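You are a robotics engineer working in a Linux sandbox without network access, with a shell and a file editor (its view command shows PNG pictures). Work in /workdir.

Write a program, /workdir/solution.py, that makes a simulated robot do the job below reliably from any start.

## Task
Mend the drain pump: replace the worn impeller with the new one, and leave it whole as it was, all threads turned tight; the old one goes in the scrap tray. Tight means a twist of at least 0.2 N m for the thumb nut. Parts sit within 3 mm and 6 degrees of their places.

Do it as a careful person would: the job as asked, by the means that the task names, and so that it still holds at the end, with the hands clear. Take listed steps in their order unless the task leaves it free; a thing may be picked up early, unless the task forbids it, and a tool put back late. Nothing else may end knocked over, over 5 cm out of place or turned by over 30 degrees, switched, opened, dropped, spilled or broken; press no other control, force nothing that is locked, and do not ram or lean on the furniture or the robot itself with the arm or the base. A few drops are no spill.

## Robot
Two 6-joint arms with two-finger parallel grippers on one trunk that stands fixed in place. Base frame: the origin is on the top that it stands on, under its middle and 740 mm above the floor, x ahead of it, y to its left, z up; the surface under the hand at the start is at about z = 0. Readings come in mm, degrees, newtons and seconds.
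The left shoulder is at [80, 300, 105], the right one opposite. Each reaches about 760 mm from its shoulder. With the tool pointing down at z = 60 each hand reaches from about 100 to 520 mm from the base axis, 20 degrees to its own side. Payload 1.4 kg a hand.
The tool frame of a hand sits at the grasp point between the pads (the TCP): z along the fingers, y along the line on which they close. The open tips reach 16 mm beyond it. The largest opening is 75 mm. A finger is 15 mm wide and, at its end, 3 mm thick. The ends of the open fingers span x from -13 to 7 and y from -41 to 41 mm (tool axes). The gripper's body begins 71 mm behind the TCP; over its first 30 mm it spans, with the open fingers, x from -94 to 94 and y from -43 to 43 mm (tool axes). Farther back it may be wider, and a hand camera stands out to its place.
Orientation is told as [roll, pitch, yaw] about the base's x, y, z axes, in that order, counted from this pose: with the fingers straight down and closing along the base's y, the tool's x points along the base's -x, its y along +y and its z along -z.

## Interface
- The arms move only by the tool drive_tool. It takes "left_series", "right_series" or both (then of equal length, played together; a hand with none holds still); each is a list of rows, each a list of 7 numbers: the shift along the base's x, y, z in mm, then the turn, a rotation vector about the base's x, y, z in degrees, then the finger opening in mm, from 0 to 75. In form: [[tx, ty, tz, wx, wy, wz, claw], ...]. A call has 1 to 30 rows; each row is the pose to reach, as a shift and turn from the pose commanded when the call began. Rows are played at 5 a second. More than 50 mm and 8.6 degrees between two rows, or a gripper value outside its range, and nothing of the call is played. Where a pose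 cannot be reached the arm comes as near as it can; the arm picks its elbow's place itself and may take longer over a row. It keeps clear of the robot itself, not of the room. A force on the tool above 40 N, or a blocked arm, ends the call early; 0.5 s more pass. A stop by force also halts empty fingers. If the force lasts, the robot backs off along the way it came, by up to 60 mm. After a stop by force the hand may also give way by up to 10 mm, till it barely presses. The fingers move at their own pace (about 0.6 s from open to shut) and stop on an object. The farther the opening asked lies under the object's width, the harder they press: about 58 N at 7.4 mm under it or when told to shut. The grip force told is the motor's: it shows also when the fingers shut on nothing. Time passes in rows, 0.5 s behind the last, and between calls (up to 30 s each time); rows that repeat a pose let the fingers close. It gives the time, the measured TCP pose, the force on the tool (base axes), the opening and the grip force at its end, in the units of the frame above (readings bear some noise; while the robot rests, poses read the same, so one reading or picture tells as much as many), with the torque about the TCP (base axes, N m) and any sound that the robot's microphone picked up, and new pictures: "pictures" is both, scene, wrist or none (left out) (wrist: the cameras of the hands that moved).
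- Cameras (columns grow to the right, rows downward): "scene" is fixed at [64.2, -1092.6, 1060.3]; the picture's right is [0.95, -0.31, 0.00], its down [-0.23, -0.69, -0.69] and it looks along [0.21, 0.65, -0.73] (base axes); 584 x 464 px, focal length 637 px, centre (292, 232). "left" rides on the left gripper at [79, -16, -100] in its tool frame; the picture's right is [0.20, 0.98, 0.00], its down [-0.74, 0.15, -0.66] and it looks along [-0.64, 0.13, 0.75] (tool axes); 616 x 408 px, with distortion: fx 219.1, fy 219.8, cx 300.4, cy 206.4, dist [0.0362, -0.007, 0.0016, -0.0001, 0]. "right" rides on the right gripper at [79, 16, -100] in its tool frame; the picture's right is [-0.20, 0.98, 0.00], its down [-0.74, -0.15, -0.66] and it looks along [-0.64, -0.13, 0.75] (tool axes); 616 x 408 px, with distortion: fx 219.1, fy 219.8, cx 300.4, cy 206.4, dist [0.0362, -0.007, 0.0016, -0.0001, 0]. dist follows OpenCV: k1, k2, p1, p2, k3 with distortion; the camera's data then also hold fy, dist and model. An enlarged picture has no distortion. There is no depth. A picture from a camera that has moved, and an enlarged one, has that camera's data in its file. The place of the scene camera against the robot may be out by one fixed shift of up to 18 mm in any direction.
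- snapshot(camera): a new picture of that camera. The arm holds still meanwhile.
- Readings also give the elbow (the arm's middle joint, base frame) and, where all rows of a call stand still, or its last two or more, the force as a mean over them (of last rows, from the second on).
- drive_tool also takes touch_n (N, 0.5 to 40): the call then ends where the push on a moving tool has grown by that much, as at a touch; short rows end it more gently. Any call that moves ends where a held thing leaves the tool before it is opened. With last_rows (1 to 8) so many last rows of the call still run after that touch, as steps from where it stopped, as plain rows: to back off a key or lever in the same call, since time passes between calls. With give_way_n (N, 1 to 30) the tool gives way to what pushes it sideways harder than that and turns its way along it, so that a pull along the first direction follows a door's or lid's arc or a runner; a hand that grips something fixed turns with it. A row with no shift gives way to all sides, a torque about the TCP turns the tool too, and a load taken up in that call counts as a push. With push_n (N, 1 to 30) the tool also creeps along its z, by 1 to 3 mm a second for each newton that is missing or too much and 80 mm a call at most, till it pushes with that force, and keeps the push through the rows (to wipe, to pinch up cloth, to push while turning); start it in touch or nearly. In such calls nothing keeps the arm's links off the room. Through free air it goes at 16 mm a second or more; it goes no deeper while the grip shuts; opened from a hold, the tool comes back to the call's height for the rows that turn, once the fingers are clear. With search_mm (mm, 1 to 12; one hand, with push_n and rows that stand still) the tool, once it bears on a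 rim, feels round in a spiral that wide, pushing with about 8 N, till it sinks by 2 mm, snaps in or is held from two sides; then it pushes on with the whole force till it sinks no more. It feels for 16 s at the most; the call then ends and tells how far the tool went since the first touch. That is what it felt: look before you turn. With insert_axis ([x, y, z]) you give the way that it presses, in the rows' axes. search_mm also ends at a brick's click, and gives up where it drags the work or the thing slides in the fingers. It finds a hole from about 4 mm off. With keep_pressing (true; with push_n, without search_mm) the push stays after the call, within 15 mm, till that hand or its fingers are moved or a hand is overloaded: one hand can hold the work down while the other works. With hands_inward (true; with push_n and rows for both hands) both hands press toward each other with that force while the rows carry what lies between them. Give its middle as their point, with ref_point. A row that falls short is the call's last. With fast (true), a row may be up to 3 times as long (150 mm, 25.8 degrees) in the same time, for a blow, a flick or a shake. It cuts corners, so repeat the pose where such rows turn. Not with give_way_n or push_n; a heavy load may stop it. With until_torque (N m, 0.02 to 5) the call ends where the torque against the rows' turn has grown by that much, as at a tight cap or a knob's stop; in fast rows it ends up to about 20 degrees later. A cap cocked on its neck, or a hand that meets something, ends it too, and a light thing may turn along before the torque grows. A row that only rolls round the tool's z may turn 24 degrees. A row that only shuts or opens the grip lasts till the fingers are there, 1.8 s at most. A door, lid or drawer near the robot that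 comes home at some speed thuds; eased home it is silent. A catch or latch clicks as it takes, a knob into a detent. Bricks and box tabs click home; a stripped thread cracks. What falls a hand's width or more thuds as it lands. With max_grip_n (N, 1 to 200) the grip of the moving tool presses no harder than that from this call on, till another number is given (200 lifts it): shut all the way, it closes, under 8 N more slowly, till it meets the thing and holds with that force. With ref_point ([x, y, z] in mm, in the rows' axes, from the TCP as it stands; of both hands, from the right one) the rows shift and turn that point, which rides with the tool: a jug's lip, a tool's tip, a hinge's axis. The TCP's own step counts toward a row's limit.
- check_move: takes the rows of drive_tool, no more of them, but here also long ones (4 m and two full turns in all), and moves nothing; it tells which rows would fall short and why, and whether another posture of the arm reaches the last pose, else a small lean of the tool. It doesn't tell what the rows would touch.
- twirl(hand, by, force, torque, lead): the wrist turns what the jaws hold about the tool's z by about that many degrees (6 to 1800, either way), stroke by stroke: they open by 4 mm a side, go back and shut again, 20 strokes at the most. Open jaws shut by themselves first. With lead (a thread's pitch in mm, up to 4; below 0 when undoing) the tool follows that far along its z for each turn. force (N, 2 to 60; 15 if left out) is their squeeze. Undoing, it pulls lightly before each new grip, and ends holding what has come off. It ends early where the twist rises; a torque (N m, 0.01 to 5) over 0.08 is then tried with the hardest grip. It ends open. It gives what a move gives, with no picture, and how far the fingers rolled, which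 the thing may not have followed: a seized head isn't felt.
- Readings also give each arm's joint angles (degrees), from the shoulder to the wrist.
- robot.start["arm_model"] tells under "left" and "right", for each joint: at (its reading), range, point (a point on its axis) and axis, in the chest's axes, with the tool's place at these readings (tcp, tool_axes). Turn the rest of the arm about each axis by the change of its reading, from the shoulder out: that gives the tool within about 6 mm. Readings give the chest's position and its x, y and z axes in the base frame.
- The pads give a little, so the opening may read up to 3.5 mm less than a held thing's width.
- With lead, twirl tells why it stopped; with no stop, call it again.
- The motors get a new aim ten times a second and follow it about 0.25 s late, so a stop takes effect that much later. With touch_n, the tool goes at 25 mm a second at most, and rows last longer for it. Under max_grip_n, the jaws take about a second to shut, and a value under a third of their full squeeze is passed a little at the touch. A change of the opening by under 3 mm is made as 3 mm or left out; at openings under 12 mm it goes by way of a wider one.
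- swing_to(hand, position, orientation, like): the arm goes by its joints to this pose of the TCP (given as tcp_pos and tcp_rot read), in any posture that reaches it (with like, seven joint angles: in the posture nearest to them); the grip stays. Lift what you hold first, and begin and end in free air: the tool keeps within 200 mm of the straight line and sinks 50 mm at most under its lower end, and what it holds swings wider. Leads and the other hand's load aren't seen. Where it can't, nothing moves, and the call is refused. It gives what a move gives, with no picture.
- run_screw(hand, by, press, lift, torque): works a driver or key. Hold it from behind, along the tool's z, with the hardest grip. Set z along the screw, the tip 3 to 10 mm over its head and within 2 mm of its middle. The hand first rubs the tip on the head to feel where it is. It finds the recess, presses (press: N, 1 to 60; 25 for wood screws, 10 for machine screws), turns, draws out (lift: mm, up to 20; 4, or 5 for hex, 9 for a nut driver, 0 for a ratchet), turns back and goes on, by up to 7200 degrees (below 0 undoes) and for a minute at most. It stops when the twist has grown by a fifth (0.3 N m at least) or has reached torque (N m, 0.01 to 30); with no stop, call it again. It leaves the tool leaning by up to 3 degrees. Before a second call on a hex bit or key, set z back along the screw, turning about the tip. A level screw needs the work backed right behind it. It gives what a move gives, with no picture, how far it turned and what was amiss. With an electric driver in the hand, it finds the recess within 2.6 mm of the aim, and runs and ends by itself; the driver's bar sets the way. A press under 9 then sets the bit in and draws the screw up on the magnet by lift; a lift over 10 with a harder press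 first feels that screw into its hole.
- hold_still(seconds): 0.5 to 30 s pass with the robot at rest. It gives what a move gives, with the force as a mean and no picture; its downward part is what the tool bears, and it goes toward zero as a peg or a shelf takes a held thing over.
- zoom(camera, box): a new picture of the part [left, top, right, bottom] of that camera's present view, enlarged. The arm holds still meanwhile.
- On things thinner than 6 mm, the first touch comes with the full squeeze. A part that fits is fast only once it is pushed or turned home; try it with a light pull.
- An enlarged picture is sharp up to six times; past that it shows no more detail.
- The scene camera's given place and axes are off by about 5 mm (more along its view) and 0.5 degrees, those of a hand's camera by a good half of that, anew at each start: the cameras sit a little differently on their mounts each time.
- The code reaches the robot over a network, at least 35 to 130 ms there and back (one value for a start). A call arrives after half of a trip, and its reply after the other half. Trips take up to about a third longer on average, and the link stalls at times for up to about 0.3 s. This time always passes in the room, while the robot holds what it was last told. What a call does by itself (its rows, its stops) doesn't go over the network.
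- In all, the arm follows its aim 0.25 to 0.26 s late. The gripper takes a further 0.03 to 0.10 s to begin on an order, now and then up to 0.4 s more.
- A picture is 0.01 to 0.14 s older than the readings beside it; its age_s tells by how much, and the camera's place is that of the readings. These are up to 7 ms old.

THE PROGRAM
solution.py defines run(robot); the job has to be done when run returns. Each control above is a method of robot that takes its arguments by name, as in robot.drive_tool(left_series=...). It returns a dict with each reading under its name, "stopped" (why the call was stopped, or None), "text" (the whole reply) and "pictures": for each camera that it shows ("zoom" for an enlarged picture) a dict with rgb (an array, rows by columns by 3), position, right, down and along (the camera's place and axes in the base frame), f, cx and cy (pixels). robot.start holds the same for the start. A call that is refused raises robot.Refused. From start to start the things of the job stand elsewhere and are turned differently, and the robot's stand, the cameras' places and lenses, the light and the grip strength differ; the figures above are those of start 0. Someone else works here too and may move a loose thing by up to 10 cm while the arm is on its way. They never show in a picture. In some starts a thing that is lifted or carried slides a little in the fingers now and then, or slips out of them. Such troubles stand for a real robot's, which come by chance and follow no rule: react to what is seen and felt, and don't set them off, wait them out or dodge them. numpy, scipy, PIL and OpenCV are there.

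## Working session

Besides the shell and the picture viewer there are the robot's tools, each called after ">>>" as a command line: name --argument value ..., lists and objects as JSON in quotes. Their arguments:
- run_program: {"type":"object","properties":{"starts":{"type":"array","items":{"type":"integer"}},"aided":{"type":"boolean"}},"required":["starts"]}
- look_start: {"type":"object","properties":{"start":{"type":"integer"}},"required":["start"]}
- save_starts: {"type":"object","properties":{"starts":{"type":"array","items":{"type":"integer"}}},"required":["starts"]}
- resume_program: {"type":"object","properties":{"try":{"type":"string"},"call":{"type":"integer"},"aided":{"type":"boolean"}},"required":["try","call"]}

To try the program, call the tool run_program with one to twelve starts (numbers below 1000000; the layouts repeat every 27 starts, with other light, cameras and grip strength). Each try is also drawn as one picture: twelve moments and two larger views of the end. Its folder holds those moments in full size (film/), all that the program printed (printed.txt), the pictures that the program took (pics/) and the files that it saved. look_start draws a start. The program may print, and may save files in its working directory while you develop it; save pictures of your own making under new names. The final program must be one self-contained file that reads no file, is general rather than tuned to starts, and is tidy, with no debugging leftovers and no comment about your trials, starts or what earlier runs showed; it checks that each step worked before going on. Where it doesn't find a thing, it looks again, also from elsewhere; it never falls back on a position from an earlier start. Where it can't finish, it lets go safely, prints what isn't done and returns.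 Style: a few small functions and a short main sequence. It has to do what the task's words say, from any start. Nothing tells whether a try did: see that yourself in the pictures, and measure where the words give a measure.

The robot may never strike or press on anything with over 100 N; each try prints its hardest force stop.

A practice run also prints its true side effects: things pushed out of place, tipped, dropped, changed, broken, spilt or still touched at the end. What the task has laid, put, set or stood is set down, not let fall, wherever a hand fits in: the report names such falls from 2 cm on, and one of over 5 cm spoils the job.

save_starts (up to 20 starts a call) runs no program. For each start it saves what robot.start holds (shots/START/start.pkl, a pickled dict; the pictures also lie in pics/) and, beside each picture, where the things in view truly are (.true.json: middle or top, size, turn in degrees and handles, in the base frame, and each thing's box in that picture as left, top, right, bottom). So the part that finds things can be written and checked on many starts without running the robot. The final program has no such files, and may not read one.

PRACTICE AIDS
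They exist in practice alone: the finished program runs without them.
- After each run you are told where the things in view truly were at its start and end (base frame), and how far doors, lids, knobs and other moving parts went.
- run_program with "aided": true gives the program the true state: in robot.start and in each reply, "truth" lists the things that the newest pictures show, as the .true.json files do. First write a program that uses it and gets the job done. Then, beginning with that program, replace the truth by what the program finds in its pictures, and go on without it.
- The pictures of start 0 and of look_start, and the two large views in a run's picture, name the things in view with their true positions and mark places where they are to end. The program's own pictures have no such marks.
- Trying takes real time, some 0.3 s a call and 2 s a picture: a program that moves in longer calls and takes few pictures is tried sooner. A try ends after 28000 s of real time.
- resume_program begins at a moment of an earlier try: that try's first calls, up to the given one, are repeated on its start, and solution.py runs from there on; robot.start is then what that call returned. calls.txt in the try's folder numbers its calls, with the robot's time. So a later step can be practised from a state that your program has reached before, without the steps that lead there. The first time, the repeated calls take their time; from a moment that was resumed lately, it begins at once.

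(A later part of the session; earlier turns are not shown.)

>>> run_program --starts '[140,144,151,68,76,79,5,147,162,163,164,165]' --aided true

```text
start 140: the program ran to its end; ended at 1436 s after 992 calls; force stops 0; side effects: none; picture: runs/041_start140/film.png
truly, at the start (base frame, mm): drain pump motor middle [456.0, -314.0, 51.0], turned -106.0 degrees; new impeller middle [245.0, -280.0, 12.0], turned 28.0 degrees; pump cover middle [452.0, -314.0, 96.0], turned -106.0 degrees; thumb nut middle [510.0, -330.0, 99.0], turned -106.0 degrees; thumb nut middle [442.0, -260.0, 99.0], turned -106.0 degrees; thumb nut middle [416.0, -354.0, 99.0], turned -105.0 degrees; coiled drain hose middle [460.0, 210.0, 39.0], turned -90.0 degrees; tool case middle [470.0, -830.0, 58.0], turned -2.0 degrees; scrap tray middle [395.0, -99.0, 14.0], turned -111.0 degrees
truly, at the end (base frame, mm): drain pump motor middle [457.0, -314.0, 51.0], turned -105.0 degrees; pump cover middle [454.0, -313.0, 96.0], turned -105.0 degrees; thumb nut middle [511.0, -329.0, 99.0], turned -114.0 degrees; thumb nut middle [443.0, -260.0, 99.0], turned 143.0 degrees; thumb nut middle [418.0, -354.0, 99.0], turned 163.0 degrees; worn impeller middle [394.0, -96.0, 16.0], turned -51.0 degrees; pump scrap top [395.0, -99.0, 4.0], turned -111.0 degrees; coiled drain hose middle [460.0, 210.0, 39.0], turned -90.0 degrees

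start 144: the program ran to its end; ended at 296 s after 157 calls; force stops 0; side effects: none; picture: runs/041_start144/film.png
truly, at the start (base frame, mm): drain pump motor middle [210.0, -64.0, 51.0], turned -57.0 degrees; new impeller middle [433.0, -3.0, 12.0], turned -50.0 degrees; pump cover middle [207.0, -66.0, 96.0], turned -57.0 degrees; thumb nut middle [256.0, -33.0, 99.0], turned -57.0 degrees; thumb nut middle [159.0, -39.0, 99.0], turned -57.0 degrees; thumb nut middle [213.0, -120.0, 99.0], turned -57.0 degrees; pump scrap top [379.0, 191.0, 4.0], turned -116.0 degrees; scrap tray middle [379.0, 191.0, 14.0], turned -116.0 degrees; coiled drain hose middle [410.0, 460.0, 39.0], turned -90.0 degrees; leaflet middle [630.0, -126.0, 133.0], turned -79.0 degrees; tool case middle [420.0, -580.0, 58.0], turned -2.0 degrees
truly, at the end (base frame, mm): drain pump motor middle [210.0, -64.0, 51.0], turned -57.0 degrees; new impeller middle [433.0, -3.0, 12.0], turned -50.0 degrees; pump cover middle [207.0, -66.0, 96.0], turned -57.0 degrees; thumb nut middle [256.0, -33.0, 99.0], turned -57.0 degrees; thumb nut middle [159.0, -39.0, 99.0], turned -57.0 degrees; thumb nut middle [213.0, -120.0, 99.0], turned -57.0 degrees; pump scrap top [379.0, 191.0, 4.0], turned -116.0 degrees; coiled drain hose middle [410.0, 460.0, 39.0], turned -90.0 degrees; scrap tray middle [379.0, 191.0, 14.0], turned -116.0 degrees; tool case middle [420.0, -580.0, 58.0], turned -2.0 degrees
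Gave up: the pump is not where it should be. Not done: park the thumb nut, park the thumb nut, park the thumb nut, park the cover, scrap the worn impeller, mount the new impeller, mount the cover, mount the thumb nut, mount the thumb nut, mount the thumb nut, scrap the worn impeller

start 151: the program ran to its end; ended at 1226 s after 798 calls; force stops 0; side effects: none; picture: runs/041_start151/film.png
truly, at the start (base frame, mm): drain pump motor middle [234.0, -61.0, 51.0], turned 17.0 degrees; new impeller middle [458.0, 137.0, 12.0], turned 107.0 degrees; pump cover middle [235.0, -64.0, 96.0], turned 17.0 degrees; thumb nut middle [218.0, -7.0, 99.0], turned 17.0 degrees; thumb nut middle [196.0, -102.0, 99.0], turned 17.0 degrees; thumb nut middle [289.0, -74.0, 99.0], turned 17.0 degrees; pump scrap top [302.0, 163.0, 4.0], turned 19.0 degrees; leaflet middle [382.0, 382.0, 133.0], turned 2.0 degrees; scrap tray middle [302.0, 163.0, 14.0], turned 19.0 degrees
truly, at the end (base frame, mm): drain pump motor middle [229.0, -61.0, 51.0], turned 13.0 degrees; pump cover middle [230.0, -64.0, 96.0], turned 13.0 degrees; thumb nut middle [217.0, -6.0, 99.0], turned -116.0 degrees; thumb nut middle [188.0, -99.0, 99.0], turned 99.0 degrees; thumb nut middle [283.0, -78.0, 99.0], turned -29.0 degrees; worn impeller middle [301.0, 165.0, 16.0], turned 18.0 degrees; pump scrap top [302.0, 163.0, 4.0], turned 19.0 degrees; leaflet middle [382.0, 382.0, 133.0], turned 2.0 degrees; scrap tray middle [302.0, 163.0, 14.0], turned 19.0 degrees

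start 68: the program ran to its end; ended at 1193 s after 816 calls; force stops 0; side effects: none; picture: runs/041_start68/film.png
truly, at the start (base frame, mm): drain pump motor middle [368.0, -318.0, 51.0], turned -118.0 degrees; new impeller middle [419.0, -577.0, 12.0], turned 163.0 degrees; pump cover middle [365.0, -317.0, 96.0], turned -118.0 degrees; thumb nut middle [418.0, -344.0, 99.0], turned -118.0 degrees; thumb nut middle [366.0, -262.0, 99.0], turned -118.0 degrees; thumb nut middle [321.0, -348.0, 99.0], turned -118.0 degrees; pump scrap top [307.0, -112.0, 4.0], turned -121.0 degrees; coiled drain hose middle [460.0, 210.0, 39.0], turned -90.0 degrees; tool case middle [470.0, -830.0, 58.0], turned -2.0 degrees; scrap tray middle [307.0, -112.0, 14.0], turned -121.0 degrees
truly, at the end (base frame, mm): drain pump motor middle [363.0, -317.0, 51.0], turned -118.0 degrees; new impeller middle [363.0, -317.0, 82.0], turned -178.0 degrees; pump cover middle [359.0, -315.0, 96.0], turned -118.0 degrees; thumb nut middle [412.0, -343.0, 99.0], turned -63.0 degrees; thumb nut middle [360.0, -261.0, 99.0], turned 149.0 degrees; thumb nut middle [315.0, -347.0, 99.0], turned 126.0 degrees; worn impeller middle [305.0, -110.0, 16.0], turned -61.0 degrees; pump scrap top [307.0, -112.0, 4.0], turned -121.0 degrees; coiled drain hose middle [460.0, 210.0, 39.0], turned -90.0 degrees

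start 76: the program ran to its end; ended at 1138 s after 774 calls; force stops 0; side effects: none; picture: runs/041_start76/film.png
truly, at the start (base frame, mm): drain pump motor middle [388.0, -309.0, 51.0], turned -100.0 degrees; new impeller middle [297.0, -539.0, 12.0], turned -131.0 degrees; pump cover middle [384.0, -309.0, 96.0], turned -100.0 degrees; thumb nut middle [443.0, -319.0, 99.0], turned -100.0 degrees; thumb nut middle [368.0, -257.0, 99.0], turned -100.0 degrees; thumb nut middle [352.0, -352.0, 99.0], turned -100.0 degrees; worn impeller middle [388.0, -309.0, 82.0], turned -100.0 degrees; pump scrap top [413.0, -125.0, 4.0], turned -82.0 degrees; coiled drain hose middle [460.0, 210.0, 39.0], turned -90.0 degrees; scrap tray middle [413.0, -125.0, 14.0], turned -82.0 degrees; leaflet middle [635.0, -284.0, 133.0], turned -87.0 degrees
truly, at the end (base frame, mm): drain pump motor middle [388.0, -309.0, 51.0], turned -99.0 degrees; new impeller middle [388.0, -309.0, 82.0], turned -39.0 degrees; pump cover middle [385.0, -308.0, 96.0], turned -99.0 degrees; thumb nut middle [443.0, -318.0, 99.0], turned -121.0 degrees; thumb nut middle [368.0, -256.0, 99.0], turned 180.0 degrees; thumb nut middle [353.0, -352.0, 99.0], turned 171.0 degrees; worn impeller middle [414.0, -126.0, 16.0], turned -52.0 degrees; pump scrap top [413.0, -125.0, 4.0], turned -82.0 degrees; coiled drain hose middle [460.0, 210.0, 39.0], turned -90.0 degrees; scrap tray middle [413.0, -125.0, 14.0], turned -82.0 degrees; leaflet middle [635.0, -284.0, 133.0], turned -87.0 degrees

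start 79: the program ran to its end; ended at 609 s after 371 calls; force stops 0; side effects: none; picture: runs/041_start79/film.png
truly, at the start (base frame, mm): drain pump motor middle [386.0, -293.0, 51.0], turned -60.0 degrees; new impeller middle [188.0, -411.0, 12.0], turned -53.0 degrees; pump cover middle [383.0, -295.0, 96.0], turned -60.0 degrees; thumb nut middle [435.0, -265.0, 99.0], turned -60.0 degrees; thumb nut middle [338.0, -265.0, 99.0], turned -60.0 degrees; thumb nut middle [386.0, -349.0, 99.0], turned -60.0 degrees; pump scrap top [361.0, -79.0, 4.0], turned -109.0 degrees; coiled drain hose middle [360.0, 210.0, 39.0], turned -90.0 degrees; tool case middle [370.0, -830.0, 58.0], turned -2.0 degrees; scrap tray middle [361.0, -79.0, 14.0], turned -109.0 degrees
truly, at the end (base frame, mm): drain pump motor middle [385.0, -293.0, 51.0], turned -61.0 degrees; new impeller middle [143.0, -380.0, 12.0], turned -52.0 degrees; pump cover middle [284.0, -569.0, 26.0], turned -117.0 degrees; thumb nut middle [383.0, -453.0, 9.0], turned -172.0 degrees; thumb nut middle [254.0, -204.0, 9.0], turned -101.0 degrees; thumb nut middle [302.0, -435.0, 9.0], turned 171.0 degrees; worn impeller middle [367.0, -77.0, 16.0], turned -49.0 degrees; pump scrap top [361.0, -79.0, 4.0], turned -109.0 degrees; coiled drain hose middle [360.0, 210.0, 39.0], turned -90.0 degrees; scrap tray middle [361.0, -79.0, 14.0], turned -109.0 degrees; leaflet middle [608.0, -299.0, 133.0], turned -90.0 degrees
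Gave up: the right arm stopped (row 20 steps farther than a row can; nothing moved). Not done: mount the new impeller, mount the cover, mount the thumb nut, mount the thumb nut, mount the thumb nut, scrap the worn impeller

start 5: the program ran to its end; ended at 1180 s after 772 calls; force stops 1, the hardest at 40 N; side effects: none; picture: runs/041_start5/film.png
truly, at the start (base frame, mm): drain pump motor middle [456.0, -314.0, 51.0], turned -106.0 degrees; new impeller middle [245.0, -280.0, 12.0], turned 28.0 degrees; pump cover middle [452.0, -314.0, 96.0], turned -106.0 degrees; thumb nut middle [510.0, -330.0, 99.0], turned -106.0 degrees; thumb nut middle [442.0, -260.0, 99.0], turned -106.0 degrees; thumb nut middle [416.0, -354.0, 99.0], turned -105.0 degrees; pump scrap top [395.0, -99.0, 4.0], turned -111.0 degrees; coiled drain hose middle [460.0, 210.0, 39.0], turned -90.0 degrees; tool case middle [470.0, -830.0, 58.0], turned -2.0 degrees; scrap tray middle [395.0, -99.0, 14.0], turned -111.0 degrees
truly, at the end (base frame, mm): drain pump motor middle [450.0, -318.0, 51.0], turned -107.0 degrees; pump cover middle [446.0, -317.0, 96.0], turned -107.0 degrees; thumb nut middle [462.0, -736.0, 13.0], turned -110.0 degrees; thumb nut middle [437.0, -264.0, 99.0], turned -152.0 degrees; thumb nut middle [503.0, -334.0, 99.0], turned -173.0 degrees; worn impeller middle [394.0, -96.0, 16.0], turned -52.0 degrees; pump scrap top [395.0, -99.0, 4.0], turned -111.0 degrees; coiled drain hose middle [460.0, 210.0, 39.0], turned -90.0 degrees
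Gave up: the thumb nut is not where it should be. Not done: mount the thumb nut, scrap the worn impeller

start 147: the program ran to its end; ended at 1431 s after 931 calls; force stops 0; side effects: none; picture: runs/041_start147/film.png
truly, at the start (base frame, mm): drain pump motor middle [240.0, -88.0, 51.0], turned -55.0 degrees; new impeller middle [366.0, -333.0, 12.0], turned -79.0 degrees; pump cover middle [237.0, -90.0, 96.0], turned -55.0 degrees; thumb nut middle [286.0, -56.0, 99.0], turned -55.0 degrees; thumb nut middle [189.0, -64.0, 99.0], turned -55.0 degrees; thumb nut middle [245.0, -144.0, 99.0], turned -55.0 degrees; pump scrap top [475.0, -25.0, 4.0], turned -69.0 degrees; coiled drain hose middle [460.0, 410.0, 39.0], turned -90.0 degrees; scrap tray middle [475.0, -25.0, 14.0], turned -69.0 degrees; leaflet middle [692.0, -130.0, 133.0], turned -96.0 degrees; tool case middle [470.0, -630.0, 58.0], turned -2.0 degrees
truly, at the end (base frame, mm): drain pump motor middle [231.0, -94.0, 51.0], turned -69.0 degrees; pump cover middle [228.0, -95.0, 96.0], turned -69.0 degrees; thumb nut middle [188.0, -59.0, 99.0], turned -39.0 degrees; thumb nut middle [223.0, -149.0, 99.0], turned -102.0 degrees; worn impeller middle [473.0, -28.0, 16.0], turned -100.0 degrees; pump scrap top [475.0, -25.0, 4.0], turned -69.0 degrees; coiled drain hose middle [460.0, 410.0, 39.0], turned -90.0 degrees

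start 162: the program ran to its end; ended at 1082 s after 729 calls; force stops 0; side effects: none; picture: runs/041_start162/film.png
truly, at the start (base frame, mm): drain pump motor middle [253.0, -267.0, 51.0], turned -95.0 degrees; new impeller middle [254.0, -454.0, 12.0], turned -139.0 degrees; pump cover middle [249.0, -267.0, 96.0], turned -95.0 degrees; thumb nut middle [309.0, -272.0, 99.0], turned -95.0 degrees; thumb nut middle [230.0, -216.0, 99.0], turned -95.0 degrees; thumb nut middle [220.0, -312.0, 99.0], turned -95.0 degrees; pump scrap top [424.0, -205.0, 4.0], turned -88.0 degrees; coiled drain hose middle [460.0, 260.0, 39.0], turned -90.0 degrees; scrap tray middle [424.0, -205.0, 14.0], turned -88.0 degrees; leaflet middle [663.0, -375.0, 133.0], turned -76.0 degrees
truly, at the end (base frame, mm): drain pump motor middle [253.0, -268.0, 51.0], turned -94.0 degrees; pump cover middle [249.0, -267.0, 96.0], turned -95.0 degrees; thumb nut middle [309.0, -272.0, 99.0], turned 177.0 degrees; thumb nut middle [229.0, -217.0, 99.0], turned 175.0 degrees; thumb nut middle [221.0, -314.0, 99.0], turned 129.0 degrees; worn impeller middle [425.0, -204.0, 16.0], turned 2.0 degrees; pump scrap top [424.0, -205.0, 4.0], turned -88.0 degrees; coiled drain hose middle [460.0, 260.0, 39.0], turned -90.0 degrees; scrap tray middle [424.0, -205.0, 14.0], turned -88.0 degrees

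start 163: the program ran to its end; ended at 1082 s after 702 calls; force stops 0; side effects: none; picture: runs/041_start163/film.png
truly, at the start (base frame, mm): drain pump motor middle [290.0, -362.0, 51.0], turned -47.0 degrees; new impeller middle [466.0, -344.0, 12.0], turned -158.0 degrees; pump cover middle [287.0, -365.0, 96.0], turned -47.0 degrees; thumb nut middle [330.0, -324.0, 99.0], turned -47.0 degrees; thumb nut middle [236.0, -346.0, 99.0], turned -47.0 degrees; thumb nut middle [303.0, -417.0, 99.0], turned -47.0 degrees; pump scrap top [266.0, -129.0, 4.0], turned -75.0 degrees; coiled drain hose middle [460.0, 210.0, 39.0], turned -90.0 degrees; tool case middle [470.0, -830.0, 58.0], turned -2.0 degrees
truly, at the end (base frame, mm): drain pump motor middle [288.0, -365.0, 51.0], turned -48.0 degrees; new impeller middle [288.0, -365.0, 82.0], turned -108.0 degrees; pump cover middle [285.0, -368.0, 96.0], turned -48.0 degrees; thumb nut middle [330.0, -328.0, 99.0], turned -156.0 degrees; thumb nut middle [235.0, -348.0, 99.0], turned 56.0 degrees; thumb nut middle [300.0, -420.0, 99.0], turned -111.0 degrees; worn impeller middle [267.0, -130.0, 16.0], turned 15.0 degrees; pump scrap top [266.0, -129.0, 4.0], turned -75.0 degrees; coiled drain hose middle [460.0, 210.0, 39.0], turned -90.0 degrees

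start 164: the program ran to its end; ended at 1111 s after 716 calls; force stops 0; side effects: none; picture: runs/041_start164/film.png
truly, at the start (base frame, mm): drain pump motor middle [216.0, -115.0, 51.0], turned -18.0 degrees; new impeller middle [479.0, -357.0, 12.0], turned -171.0 degrees; pump cover middle [215.0, -118.0, 96.0], turned -18.0 degrees; thumb nut middle [233.0, -61.0, 99.0], turned -18.0 degrees; thumb nut middle [161.0, -126.0, 99.0], turned -18.0 degrees; thumb nut middle [253.0, -156.0, 99.0], turned -18.0 degrees; worn impeller middle [216.0, -115.0, 82.0], turned -18.0 degrees; pump scrap top [430.0, -73.0, 4.0], turned -22.0 degrees; coiled drain hose middle [460.0, 310.0, 39.0], turned -90.0 degrees; scrap tray middle [430.0, -73.0, 14.0], turned -22.0 degrees; leaflet middle [676.0, -241.0, 133.0], turned -90.0 degrees; tool case middle [470.0, -730.0, 58.0], turned -2.0 degrees
truly, at the end (base frame, mm): drain pump motor middle [211.0, -118.0, 51.0], turned -20.0 degrees; new impeller middle [211.0, -118.0, 82.0], turned -140.0 degrees; pump cover middle [209.0, -121.0, 96.0], turned -20.0 degrees; thumb nut middle [230.0, -65.0, 99.0], turned -94.0 degrees; thumb nut middle [155.0, -128.0, 99.0], turned -103.0 degrees; thumb nut middle [247.0, -161.0, 99.0], turned -93.0 degrees; worn impeller middle [436.0, -71.0, 16.0], turned 7.0 degrees; pump scrap top [430.0, -73.0, 4.0], turned -22.0 degrees; coiled drain hose middle [460.0, 310.0, 39.0], turned -90.0 degrees; scrap tray middle [430.0, -73.0, 14.0], turned -22.0 degrees

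start 165: the program ran to its end; ended at 1160 s after 782 calls; force stops 0; side effects: none; picture: runs/041_start165/film.png
truly, at the start (base frame, mm): drain pump motor middle [387.0, -258.0, 51.0], turned -119.0 degrees; new impeller middle [402.0, -433.0, 12.0], turned -9.0 degrees; pump cover middle [384.0, -256.0, 96.0], turned -119.0 degrees; thumb nut middle [436.0, -285.0, 99.0], turned -119.0 degrees; thumb nut middle [386.0, -202.0, 99.0], turned -119.0 degrees; thumb nut middle [339.0, -287.0, 99.0], turned -119.0 degrees; pump scrap top [310.0, -64.0, 4.0], turned -87.0 degrees; coiled drain hose middle [410.0, 260.0, 39.0], turned -90.0 degrees; tool case middle [420.0, -780.0, 58.0], turned -2.0 degrees; scrap tray middle [310.0, -64.0, 14.0], turned -87.0 degrees
truly, at the end (base frame, mm): drain pump motor middle [387.0, -258.0, 51.0], turned -118.0 degrees; new impeller middle [387.0, -258.0, 82.0], turned 2.0 degrees; pump cover middle [383.0, -256.0, 96.0], turned -119.0 degrees; thumb nut middle [436.0, -284.0, 99.0], turned -85.0 degrees; thumb nut middle [385.0, -202.0, 99.0], turned -46.0 degrees; thumb nut middle [339.0, -287.0, 99.0], turned 149.0 degrees; worn impeller middle [311.0, -67.0, 16.0], turned -87.0 degrees; pump scrap top [310.0, -64.0, 4.0], turned -87.0 degrees; coiled drain hose middle [410.0, 260.0, 39.0], turned -90.0 degrees
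```

```bash
cd /workdir; for d in runs/041_*; do echo "== $d"; grep -E '^(STEP|TROUBLE|  !!| tumble)' $d/log.txt | awk '/^STEP/{s=$0;next}{print s" -> "$0}' | cut -c1-260 | head -24; done
```

```text
== runs/041_start140
STEP park thumb nut call 142 431 ->   !! 195 345.5 r 15 [ 343.1 -230.1  180.1] lag [ 32.4  -7.6 107.2] F [1.  0.8 0.7] T [4 3 0] gap 10.2 0.1  heard: thud | stopped in row 9 (right hand): the held thing left the tool; the commanded pose is now the measured one
STEP park thumb nut call 142 431 -> TROUBLE the right arm stopped (stopped in row 9 (right hand): the held thing left the tool; the commanded pose is now the measured one)
STEP mount new impeller call 314 880 -> TROUBLE the new impeller is not where it should be
STEP mount thumb nut call 575 1405 ->  tumble 338.63 right 179.81 108.0 [ 19.7  12.4 118.2  30.3  58.9  56.2] [ 282.  -236.8   16.9]
STEP mount thumb nut call 575 1405 ->  tumble 35.67 right 94.22 22.22 [ 47.7  19.6 121.7  62.7  62.3 -46.3] [195.8 -74.7   1.3]
STEP mount thumb nut call 575 1405 ->   !! 639 925.8 r 20 [230.9 -87.2 171.8] lag [-209.8  171.6   19.2] F [-0.1  0.8 -0.3] T [-1  2  3] gap 19.1 0.2  heard: thud | stopped in row 7 (right hand): the held thing left the tool; the commanded pose is now the meas
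STEP mount thumb nut call 575 1405 -> TROUBLE the right arm stopped (stopped in row 7 (right hand): the held thing left the tool; the commanded pose is now the measured one)
STEP mount thumb nut call 644 1508 -> TROUBLE the thumb nut is the other way round
STEP mount thumb nut call 649 1514 ->  tumble 183.57 right 179.65 108.18 [ 48.7  13.1 131.5  49.4 123.5  65.8] [206.2  40.8  16.9]
STEP mount thumb nut call 649 1514 -> TROUBLE the thumb nut is the other way round
STEP mount thumb nut call 655 1522 -> TROUBLE the thumb nut is the other way round
STEP mount thumb nut call 661 1532 ->  tumble 183.8 right 179.35 108.56 [ 49.6  15.3 128.8  51.9 122.7  62.1] [206.2  40.8  17. ]
STEP mount thumb nut call 661 1532 ->  tumble 96.27 left 94.37 94.37 [-56.7  15.2 110.2  54.6  90.  -36. ] [299.6 131.9  14. ]
STEP mount thumb nut call 661 1532 ->  tumble 43.39 left 92.09 20.09 [-32.7 -16.9 148.   13.1  85.6   6.1] [286.7 227.2   1.1]
== runs/041_start144
STEP park thumb nut call 35 133 -> TROUBLE the pump is not where it should be
STEP park thumb nut call 49 185 -> TROUBLE the pump is not where it should be
STEP park thumb nut call 61 222 -> TROUBLE the pump is not where it should be
STEP park thumb nut call 73 251 -> TROUBLE the pump is not where it should be
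STEP park thumb nut call 85 280 -> TROUBLE the pump is not where it should be
STEP park thumb nut call 97 308 -> TROUBLE the pump is not where it should be
STEP park thumb nut call 109 337 -> TROUBLE the pump is not where it should be
STEP park thumb nut call 121 370 -> TROUBLE the pump is not where it should be
STEP park thumb nut call 133 402 -> TROUBLE the pump is not where it should be
STEP park thumb nut call 145 438 -> TROUBLE the pump is not where it should be
== runs/041_start147
STEP park thumb nut call 114 383 -> TROUBLE the pump is not where it should be
STEP park thumb nut call 133 435 ->   !! 179 348.4 l 8 [168.   71.2  74.5] lag [-2.  -1.1  1.1] F [-0.3  0.3  0.7] T [2 2 1] gap 10.4 0.0  stopped in row 8 (left hand): the held thing left the tool; the commanded pose is now the measured one
STEP park thumb nut call 133 435 -> TROUBLE the left arm stopped (stopped in row 8 (left hand): the held thing left the tool; the commanded pose is now the measured one)
STEP scrap worn impeller call 287 857 -> TROUBLE the scrap tray is not where it should be
STEP scrap worn impeller call 327 933 -> TROUBLE the scrap tray is not where it should be
STEP mount cover call 418 1063 -> TROUBLE the cover is not where it should be
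STEP mount thumb nut call 614 1502 ->  tumble 173.13 left 161.87 89.87 [-75.2  -8.3 141.4  38.7 125.2 -76. ] [309.7 128.1  13. ]
STEP mount thumb nut call 614 1502 ->   !! 631 974.1 l 7 [307.4 126.2  42.4] lag [-0.8 -1.2  4.6] F [ 0.2 -0.7  2.2] T [1 8 1] gap 19.0 0.1  stopped in row 5 (left hand): the held thing left the tool; the commanded pose is now the measured one
STEP mount thumb nut call 614 1502 -> TROUBLE the left arm stopped (stopped in row 5 (left hand): the held thing left the tool; the commanded pose is now the measured one)
STEP mount thumb nut call 636 1536 ->  tumble 52.63 left 91.07 19.07 [-16.   16.7 112.8  60.1  55.1 106.5] [324.3 269.1   1.1]
STEP mount thumb nut call 636 1536 -> TROUBLE the thumb nut is the other way round
STEP mount thumb nut call 648 1551 ->  tumble 42.09 right 89.22 17.22 [60.1 35.  87.1 21.9 90.  -0. ] [173.7  55.    0.9]
STEP mount thumb nut call 648 1551 -> TROUBLE the thumb nut is not where it should be
STEP mount thumb nut call 658 1566 ->  tumble 60.27 left 90.25 18.25 [-18.8  20.2 109.2  57.5  54.6 102. ] [414.3 201.1   1. ]
== runs/041_start151
== runs/041_start162
STEP mount thumb nut call 345 917 -> TROUBLE the thumb nut is not where it should be
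== runs/041_start163
== runs/041_start164
STEP park thumb nut call 99 309 ->   !! 146 284.7 r 7 [ 287.5 -267.2   42.9] lag [ 0.3 -1.7  3.1] F [0.8 0.2 0.1] T [-1 -3  2] gap 10.4 0.1  stopped in row 5 (right hand): the held thing left the tool; the commanded pose is now the measured one
STEP park thumb nut call 99 309 -> TROUBLE the right arm stopped (stopped in row 5 (right hand): the held thing left the tool; the commanded pose is now the measured one)
== runs/041_start165
== runs/041_start5
STEP park thumb nut call 48 187 ->   !! 135 242.2 r 19 [ 484.9 -371.5  173.5] lag [109.7 103.6  94.6] F [ 0.8  0.6 -0.1] T [-4 -1 -2] gap 10.1 0.2  stopped in row 4 (right hand): the held thing left the tool; the commanded pose is now the measured one
STEP park thumb nut call 48 187 -> TROUBLE the right arm stopped (stopped in row 4 (right hand): the held thing left the tool; the commanded pose is now the measured one)
STEP mount thumb nut call 404 1024 ->  tumble 1098.26 right 90.2 90.2 [-50.8  58.9  44.5  43.3 104.3 -20.6] [ 153.1 -659.3   13. ]
STEP mount thumb nut call 404 1024 -> TROUBLE the thumb nut is not where it should be
STEP mount thumb nut call 674 1697 -> TROUBLE the thumb nut is not where it should be
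STEP mount thumb nut call 683 1708 ->  tumble 977.32 right 90.06 90.06 [-50.6  57.3  47.   41.8 103.1 -18.7] [ 153.1 -659.3   13. ]
STEP mount thumb nut call 683 1708 -> TROUBLE the thumb nut is not where it should be
STEP mount thumb nut call 690 1714 ->  tumble 971.74 right 89.99 89.99 [-50.6  58.   46.1  42.3 103.6 -19.4] [ 153.1 -659.3   13. ]
STEP mount thumb nut call 690 1714 -> TROUBLE the thumb nut is not where it should be
STEP mount thumb nut call 695 1719 ->  tumble 1206.61 right 90.23 90.23 [-50.2  59.3  43.6  43.3 103.5 -19.3] [ 153.1 -659.3   13.1]
STEP mount thumb nut call 695 1719 -> TROUBLE the thumb nut is not where it should be
STEP mount thumb nut call 700 1722 ->  tumble 924.11 right 90.09 90.09 [-50.6  57.9  45.7  43.  104.5 -20.8] [ 153.1 -659.3   13. ]
STEP mount thumb nut call 700 1722 -> TROUBLE the thumb nut is not where it should be
STEP mount thumb nut call 726 1755 ->  tumble 1399.16 right 90.15 90.15 [-49.1  61.   40.3  45.3 104.3 -20.5] [ 153.1 -659.3   13. ]
STEP mount thumb nut call 726 1755 -> TROUBLE the thumb nut is not where it should be
STEP mount thumb nut call 743 1775 ->  tumble 1068.78 right 89.99 89.99 [-50.4  58.6  45.1  42.7 103.8 -19.8] [ 153.1 -659.3   13. ]
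STEP mount thumb nut call 743 1775 -> TROUBLE the thumb nut is not where it should be
STEP mount thumb nut call 752 1788 ->  tumble 981.45 right 90.06 90.06 [-50.8  57.3  47.1  42.1 103.9 -19.8] [ 153.1 -659.3   13. ]
STEP mount thumb nut call 752 1788 ->   !! 753 1152.3 r 20 [ 451.8 -742.5  133.4] lag [-1.3  0.3 65.8] F [ 2.3 -2.7  0.8] T [2 2 0] gap 41.8 0.0  stopped in row 20 (right hand): the force on the tool passed its limit at 40 N (the readings are from after the st
STEP mount thumb nut call 752 1788 -> TROUBLE the right arm stopped (stopped in row 20 (right hand): the force on the tool passed its limit at 40 N (the readings are from after the stop); the commanded pose is now the measured one)
STEP mount thumb nut call 756 1794 ->  tumble 981.45 right 90.06 90.06 [-50.8  57.3  47.1  42.1 103.9 -19.8] [ 153.1 -659.3   13. ]
STEP mount thumb nut call 756 1794 -> TROUBLE the thumb nut is not where it should be
STEP mount thumb nut call 765 1804 ->  tumble 835.98 right 89.96 17.96 [-50.9  57.2  47.3  42.1 104.3 -20.5] [ 168.7 -653.7    1. ]
STEP mount thumb nut call 765 1804 -> TROUBLE the thumb nut is not where it should be
== runs/041_start68
STEP park thumb nut call 176 632 ->   !! 233 454.4 r 7 [ 255.5 -523.7   43.2] lag [-0.7 -1.3  4.3] F [ 1.3 -0.9  1.4] T [-1 11  3] gap 9.4 0.1  stopped in row 5 (right hand): the held thing left the tool; the commanded pose is now the measured one
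STEP park thumb nut call 176 632 -> TROUBLE the right arm stopped (stopped in row 5 (right hand): the held thing left the tool; the commanded pose is now the measured one)
STEP scrap worn impeller call 263 827 -> TROUBLE the scrap tray is not where it should be
== runs/041_start76
STEP mount new impeller call 301 857 -> TROUBLE the new impeller is not where it should be
== runs/041_start79
STEP park cover call 234 736 -> TROUBLE the cover is not where it should be
STEP mount new impeller call 289 821 -> TROUBLE the new impeller is not where it should be
STEP mount new impeller call 330 869 -> TROUBLE the right arm stopped (row 24 steps farther than a row can; nothing moved)
STEP mount new impeller call 336 881 -> TROUBLE the right arm stopped (row 11 steps farther than a row can; nothing moved)
STEP mount new impeller call 338 884 -> TROUBLE the right arm stopped (row 11 steps farther than a row can; nothing moved)
STEP mount new impeller call 340 888 ->   !! 341 589.7 r 30 [ 225.6 -327.6  152.5] lag [79.9 71.5 81.1] F [-0.5  0.4  1.1] T [-2 -6  1] gap 33.8 0.1  right hand out of reach, approached as far as the arm can: row 24 (row 24: the arm would meet the robot's body
STEP mount new impeller call 340 888 -> TROUBLE the right arm stopped (out of reach)
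STEP mount new impeller call 343 894 ->   !! 344 595.0 r 30 [ 207.7 -348.7  126.5] lag [62.  50.4 55.1] F [-0.7  2.4  0.2] T [ 2  7 -7] gap 45.8 0.1  right hand out of reach, approached as far as the arm can: row 8 (row 8: the arm would meet the robot's body; 
STEP mount new impeller call 343 894 -> TROUBLE the right arm stopped (out of reach)
STEP mount new impeller call 346 899 -> TROUBLE the right arm stopped (row 20 steps farther than a row can; nothing moved)
STEP mount new impeller call 348 902 -> TROUBLE the right arm stopped (row 20 steps farther than a row can; nothing moved)
STEP mount new impeller call 350 907 -> TROUBLE the right arm stopped (row 20 steps farther than a row can; nothing moved)
STEP mount new impeller call 352 910 -> TROUBLE the right arm stopped (row 20 steps farther than a row can; nothing moved)
```

```bash
cd /workdir && sed -n 1,110p runs/041_start144/log.txt | cut -c1-210
```

```text
    . 1 1.3 l 3 [396.7 295.3 150.6] lag [ 1.3 -0.2 -1.8] F [ 5.3 -0.3  0.2] T [-2  0  3] gap 75.0 0.1  
    . 2 3.0 l 5 [264.9 298.3 209.3] lag [-0.8  1.1  1.1] F [-0.7 -1.2  0.5] T [0 4 6] gap 75.0 0.1  
    . 3 3.8 l 0 [265.  297.7 209.4] lag [-0.7  0.5  1.2] F [ 0.7 -0.3  0.5] T [ 1 -2 -1] gap 75.0 0.0 sync 
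    . 4 5.0 r 3 [ 396.7 -295.3  157.6] lag [ 0.9  0.2 -1.4] F [3.7 0.  1.5] T [4 5 0] gap 75.0 0.0  
    . 5 6.4 r 4 [ 263.2 -298.3  207.2] lag [-2.5 -1.  -1. ] F [ 1.4 -1.5  2.4] T [5 6 4] gap 75.0 0.0  
    . 6 7.2 r 0 [ 263.4 -297.6  206.9] lag [-2.3 -0.3 -1.3] F [-2.9 -0.7 -4.1] T [-3 -1  6] gap 75.0 0.1 sync 
 travel left level 90 [270.  297.2 200. ] [ -0.8 -15.1  97.6  82.6  90.   -0. ]
    . 7 9.2 l 7 [264.3 297.5 208.8] lag [-1.4  0.3  0.6] F [2.1 1.1 1.8] T [-3 -1 -1] gap 75.0 0.0  
calibrate left [1.3 0.7 1.8] 0.85
   candidate [385. 450.   0.] 0.35
   spot 2 pump 0.22 [404.8 443.    1. ] [  1.6   1.  166.5] (210, -64, 51, -57, 0)
   candidate [370. 195.   0.] 0.73
   spot 3 scrap tray 0.85 [377.1 182.1  -2.1] [ 2.9  1.5 62.6] (379, 191, 14, -116, 0)
   candidate [425. -15.   0.] 0.9
   spot 4 new impeller 0.74 [432.  -18.6  -3.6] [0.4 2.1 5.8] (433, -3, 12, -50, 0)
 travel left level 90 [225.5 170.7 200. ] [-38.  -15.1  97.6  82.6  90.   -0. ]
    . 14 21.7 l 12 [220.4 175.6 207.5] lag [-1.7  2.3 -0.7] F [0.6 1.2 0.5] T [-2  4  1] gap 75.0 0.0  
calibrate left [ 0.  -0.4 -0.2] 0.94
   candidate [200. -65.   0.] 0.56
   spot 6 pump 0.89 [200.1 -66.1   3.8] [ -1.8   0.2 -57.4] (210, -64, 51, -57, 0)
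 travel left level 90 [270.  297.2 200. ] [ -0.8 -15.1  97.6  82.6  90.   -0. ]
    . 19 34.9 l 12 [263.9 299.3 207. ] lag [-1.8  2.1 -1.2] F [-0.4 -1.3 -1. ] T [ 1 -2  1] gap 75.0 0.1  
    . 20 36.9 l 7 [309.4 298.5 372.5] lag [-1.4  1.9  1.3] F [0.  0.3 4.3] T [ 3 10 -4] gap 75.0 0.0 True 
 travel right level 90 [ 270.  -297.2  200. ] [  0.8 -15.1  97.6  82.6  90.   -0. ]
    . 21 39.0 r 7 [ 263.8 -297.6  207.5] lag [-1.9 -0.3 -0.7] F [0.9 0.  0.2] T [ 7 -2  1] gap 75.0 0.1  
calibrate right [-1.8 -1.3  2.5] 0.78
 travel right level 90 [ 225.5 -170.7  200. ] [ 38.  -15.1  97.6  82.6  90.    0. ]
    . 25 42.6 r 12 [ 219.5 -177.2  206.6] lag [-2.6 -3.9 -1.6] F [-0.2 -1.9 -1.7] T [0 2 2] gap 75.0 0.1  
calibrate right [ 0.1 -0.4 -0. ] 0.74
 travel right level 90 [ 270.  -297.2  200. ] [  0.8 -15.1  97.6  82.6  90.   -0. ]
    . 29 46.0 r 12 [ 264.  -299.7  206.3] lag [-1.7 -2.4 -1.9] F [1.1 1.3 0.5] T [-3  3 -3] gap 75.0 0.1  
    . 30 48.0 r 7 [ 309.  -299.2  372. ] lag [-1.8 -2.6  0.8] F [-0.2 -0.2  0.9] T [3 9 3] gap 75.0 0.1 True 
STEP study cover call 32 117
 plan cover 4.39 right
    . 33 51.4 r 7 [ 266.9 -298.9  208.3] lag [ 1.2 -1.6  0.1] F [0.  0.9 2.5] T [-1 -4 -3] gap 75.0 0.1 True 
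 travel right level 90 [203.2 -64.7 163.7] [57.6  2.7 90.1 78.8 89.2 10. ]
    . 34 54.5 r 12 [200.2 -67.4 171.9] lag [-0.9 -0.2 -0.5] F [-1.2 -4.5 -3.6] T [-2  0  4] gap 75.0 0.0  
   see 9 pump 0.96 [208.6 -67.6   3. ] [ -0.7   0.6 -62. ] (210, -64, 51, -57, 0)
STEP park thumb nut call 35 133
 strokes [33, 'right', 10, 14, 214]
 travel right level 160 [259.8 -41.7 150.5] [51.8 12.6 81.9 75.9 90.9 -0.3]
    . 36 58.4 r 7 [257.1 -44.5 160.8] lag [-0.6 -0.   1.7] F [3.9 4.4 3.4] T [-9  3  2] gap 38.0 0.1  
   see 10 pump 0.94 [205.1 -64.1   2.7] [ -1.2   0.6 -62.1] (210, -64, 51, -57, 0)
   see 10 thumb nut 0.75 [256.9 -37.7  91. ] [ 0.5  1.2 27.9] (256, -33, 99, -57, 0)
  miss [ -2.2   3.8 -32.6] 0.65 [0. 0. 0. 0. 0. 0.]
    . 38 62.6 r 7 [254.6 -40.7 127.9] lag [-0.4 -0.  -0.3] F [ 1.1 -0.5  2.3] T [-5  0  2] gap 38.0 0.1  
   see 11 pump 0.93 [204.3 -62.2   3.8] [ -1.    0.5 -61.9] (210, -64, 51, -57, 0)
   see 11 thumb nut 0.9 [255.9 -35.2  92.3] [ 0.6  1.  28.2] (256, -33, 99, -57, 0)
  miss [-1.   2.2  2.2] 0.32 [-0.7  0.8 -1.4  1.   0.8 -0.7]
    . 40 65.1 r 7 [253.8 -39.1 130.7] lag [ 0.2 -0.5  0.6] F [ 0.6 -0.3  1.8] T [-5  3  5] gap 38.0 0.1  
   see 12 pump 0.93 [204.5 -62.    3.7] [ -1.    0.6 -61.9] (210, -64, 51, -57, 0)
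   see 12 thumb nut 0.89 [256.1 -35.2  92.3] [ 0.6  1.1 28.1] (256, -33, 99, -57, 0)
  miss [ 0.1  0.6 -0.8] 0.24 [ 0.6  2.2 -2.2  1.4 -0.8 -0. ]
    . 42 66.8 r 3 [253.3 -38.6 115.5] lag [-0.3 -0.   1.3] F [0.4 0.7 1.6] T [-7  4  0] gap 38.0 0.0  
    . 43 69.1 r 8 [255.2 -33.2 114. ] lag [ 1.6 -0.1 -0.6] F [0.9 3.7 2.7] T [-6  0 -6] gap 38.0 0.1 True 
   see 13 pump 0.17 [209.3 -65.4   0.4] [ -1.2   0.6 -62. ] (210, -64, 51, -57, 0)
TROUBLE the pump is not where it should be
    . 45 70.7 r 1 [256.4 -32.8 114. ] lag [ 2.8  0.3 -0.6] F [-1.6 -0.6  0. ] T [ 1 -1 -1] gap 50.0 0.1  
    . 46 71.5 r 1 [254.2 -33.8 156.4] lag [ 0.8 -0.4 -3.2] F [ 1.4  2.  -1.1] T [-2 -5 -3] gap 50.0 0.0 True 
    . 47 72.3 r 0 [254.3 -33.7 156.3] lag [ 0.9 -0.3 -3.3] F [ 0.2 -0.1 -1.1] T [1 1 4] gap 50.0 0.1 sync 
   candidate [210. -60.   0.] 0.44
   spot 14 pump 0.85 [214.5 -61.9   3. ] [  0.5   0.4 -61.7] (210, -64, 51, -57, 0)
STEP park thumb nut call 49 185
 strokes [32, 'right', 10, 14, 214]
 travel right level 160 [263.4 -36.4 152.1] [52.2 13.1 81.  75.3 90.2 -0.1]
    . 50 86.2 r 22 [260.7 -39.3 159.6] lag [-0.5  0.  -1. ] F [0.4 1.  0.5] T [-7 -1 -5] gap 38.0 0.1  
   see 15 pump 0.95 [204.4 -61.6   4.2] [ -0.9   0.7 -61.8] (210, -64, 51, -57, 0)
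   see 15 thumb nut 0.72 [255.6 -35.5  92.9] [ 0.7  0.9 28.2] (256, -33, 99, -57, 0)
  miss [ -7.    0.8 -29.8] 1.32 [0. 0. 0. 0. 0. 0.]
    . 52 90.1 r 7 [253.3 -38.5 130.6] lag [-0.6 -0.   0.8] F [ 0.9 -0.7  2.1] T [-3 -2  3] gap 38.0 0.1  
   see 16 pump 0.93 [204.  -62.2   3.7] [ -1.    0.6 -61.9] (210, -64, 51, -57, 0)
   see 16 thumb nut 0.9 [255.8 -35.2  92.1] [ 0.6  1.1 28.1] (256, -33, 99, -57, 0)
  miss [ 0.1 -0.2 -0.7] 0.23 [-0.7  0.6  0.5 -1.   0.3  0.1]
    . 54 91.7 r 3 [253.2 -37.3 115. ] lag [-0.7  1.2  0.9] F [1.8 0.6 1.8] T [-3 -1  3] gap 38.0 0.1  
    . 55 94.0 r 8 [254.6 -33.1 114.3] lag [ 1.4  0.2 -0.3] F [-0.3 -1.  -0.2] T [ 1  9 -9] gap 38.0 0.0 True 
   see 17 pump 0.15 [208.5 -65.1   0.7] [ -1.3   0.8 -61.4] (210, -64, 51, -57, 0)
TROUBLE the pump is not where it should be
    . 57 95.5 r 1 [255.6 -32.8 114.3] lag [ 2.4  0.5 -0.3] F [-0.4  1.   0.8] T [-5  5 -2] gap 50.0 0.0  
    . 58 96.3 r 1 [252.1 -35.1 157.8] lag [-0.8 -1.5 -1.9] F [-0.8 -1.3 -3.6] T [ 5 -7 -2] gap 50.0 0.1 True 
    . 59 97.1 r 0 [252.4 -34.8 158.1] lag [-0.5 -1.2 -1.6] F [-1.2 -1.8 -1.1] T [-1  1  0] gap 50.0 0.0 sync 
   candidate [210. -60.   0.] 0.47
   spot 18 pump 0.84 [214.6 -62.3   2.7] [  0.4   0.4 -61.7] (210, -64, 51, -57, 0)
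STEP park thumb nut call 61 222
 strokes [32, 'right', 10, 14, 214]
 travel right level 160 [263.5 -36.8 151.8] [52.2 13.  81.1 75.3 90.2 -0.1]
    . 62 110.1 r 22 [260.  -40.2 159.7] lag [-1.4 -0.5 -0.6] F [2.4 2.3 2.8] T [-5 -1 -7] gap 38.0 0.1  
   see 19 pump 0.95 [204.8 -61.4   3.8] [ -0.9   0.7 -61.8] (210, -64, 51, -57, 0)
   see 19 thumb nut 0.74 [256.  -35.3  92.5] [ 0.7  0.9 28.3] (256, -33, 99, -57, 0)
  miss [ -6.    2.  -30.4] 1.04 [0. 0. 0. 0. 0. 0.]
    . 64 114.0 r 7 [253.4 -37.7 128.7] lag [-0.8  0.5 -0.7] F [ 0.1  0.  -0.1] T [-3 -1  6] gap 38.0 0.2  
   see 20 pump 0.93 [204.3 -62.3   3.7] [ -1.    0.6 -61.9] (210, -64, 51, -57, 0)
   see 20 thumb nut 0.89 [256.2 -35.4  92. ] [ 0.5  1.  28.2] (256, -33, 99, -57, 0)
  miss [ 0.3 -1.1  1.3] 0.18 [-0.8 -0.5 -0.6  0.4 -0.3 -1.4]
    . 66 115.5 r 2 [253.  -36.6 114.7] lag [-1.2  1.6 -0.9] F [1.9 0.9 2.8] T [-9  2  3] gap 38.0 0.2  
    . 67 117.7 r 8 [254.8 -33.4 115.3] lag [1.3 0.  0.6] F [-0.2  1.6  0.9] T [-2  3 -7] gap 38.0 0.0 True 
   see 21 pump 0.13 [208.8 -65.4   1.5] [ -1.1   0.2 -61.6] (210, -64, 51, -57, 0)
TROUBLE the pump is not where it should be
    . 69 119.2 r 1 [255.1 -33.7 115.1] lag [ 1.6 -0.3  0.4] F [-0.2 -0.4 -0.5] T [ 1  2 -1] gap 50.0 0.1  
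    . 70 120.0 r 1 [255.3 -33.6 157.4] lag [ 2.1  0.2 -2.3] F [ 2.2  4.  -0.1] T [-3 -6 -8] gap 50.0 0.1 True 
    . 71 120.9 r 0 [254.2 -32.7 157.2] lag [ 1.   1.1 -2.5] F [2.9 3.4 2.5] T [-3 -2  1] gap 50.0 0.0 sync 
   candidate [210. -60.   0.] 0.45
   spot 22 pump 0.85 [214.3 -61.9   2.6] [  0.4   0.5 -61.7] (210, -64, 51, -57, 0)
STEP park thumb nut call 73 251
 strokes [32, 'right', 10, 14, 214]
 travel right level 160 [263.4 -36.6 151.7] [52.2 13.1 81.1 75.3 90.3 -0.1]
    . 74 133.9 r 22 [260.1 -39.7 158.7] lag [-1.1 -0.2 -1.5] F [1.9 2.5 2.9] T [-7  0 -5] gap 38.0 0.0  
   see 23 pump 0.95 [204.5 -61.7   4.2] [ -0.9   0.7 -61.8] (210, -64, 51, -57, 0)
   see 23 thumb nut 0.75 [255.7 -35.6  92.8] [ 0.7  0.9 28.3] (256, -33, 99, -57, 0)
  miss [ -6.4   1.1 -28.9] 1.08 [0. 0. 0. 0. 0. 0.]
    . 76 137.8 r 7 [254.1 -38.5 130.2] lag [0.2 0.  0.4] F [ 1.  -0.7  2.1] T [-11   5   5] gap 38.0 0.0  
```

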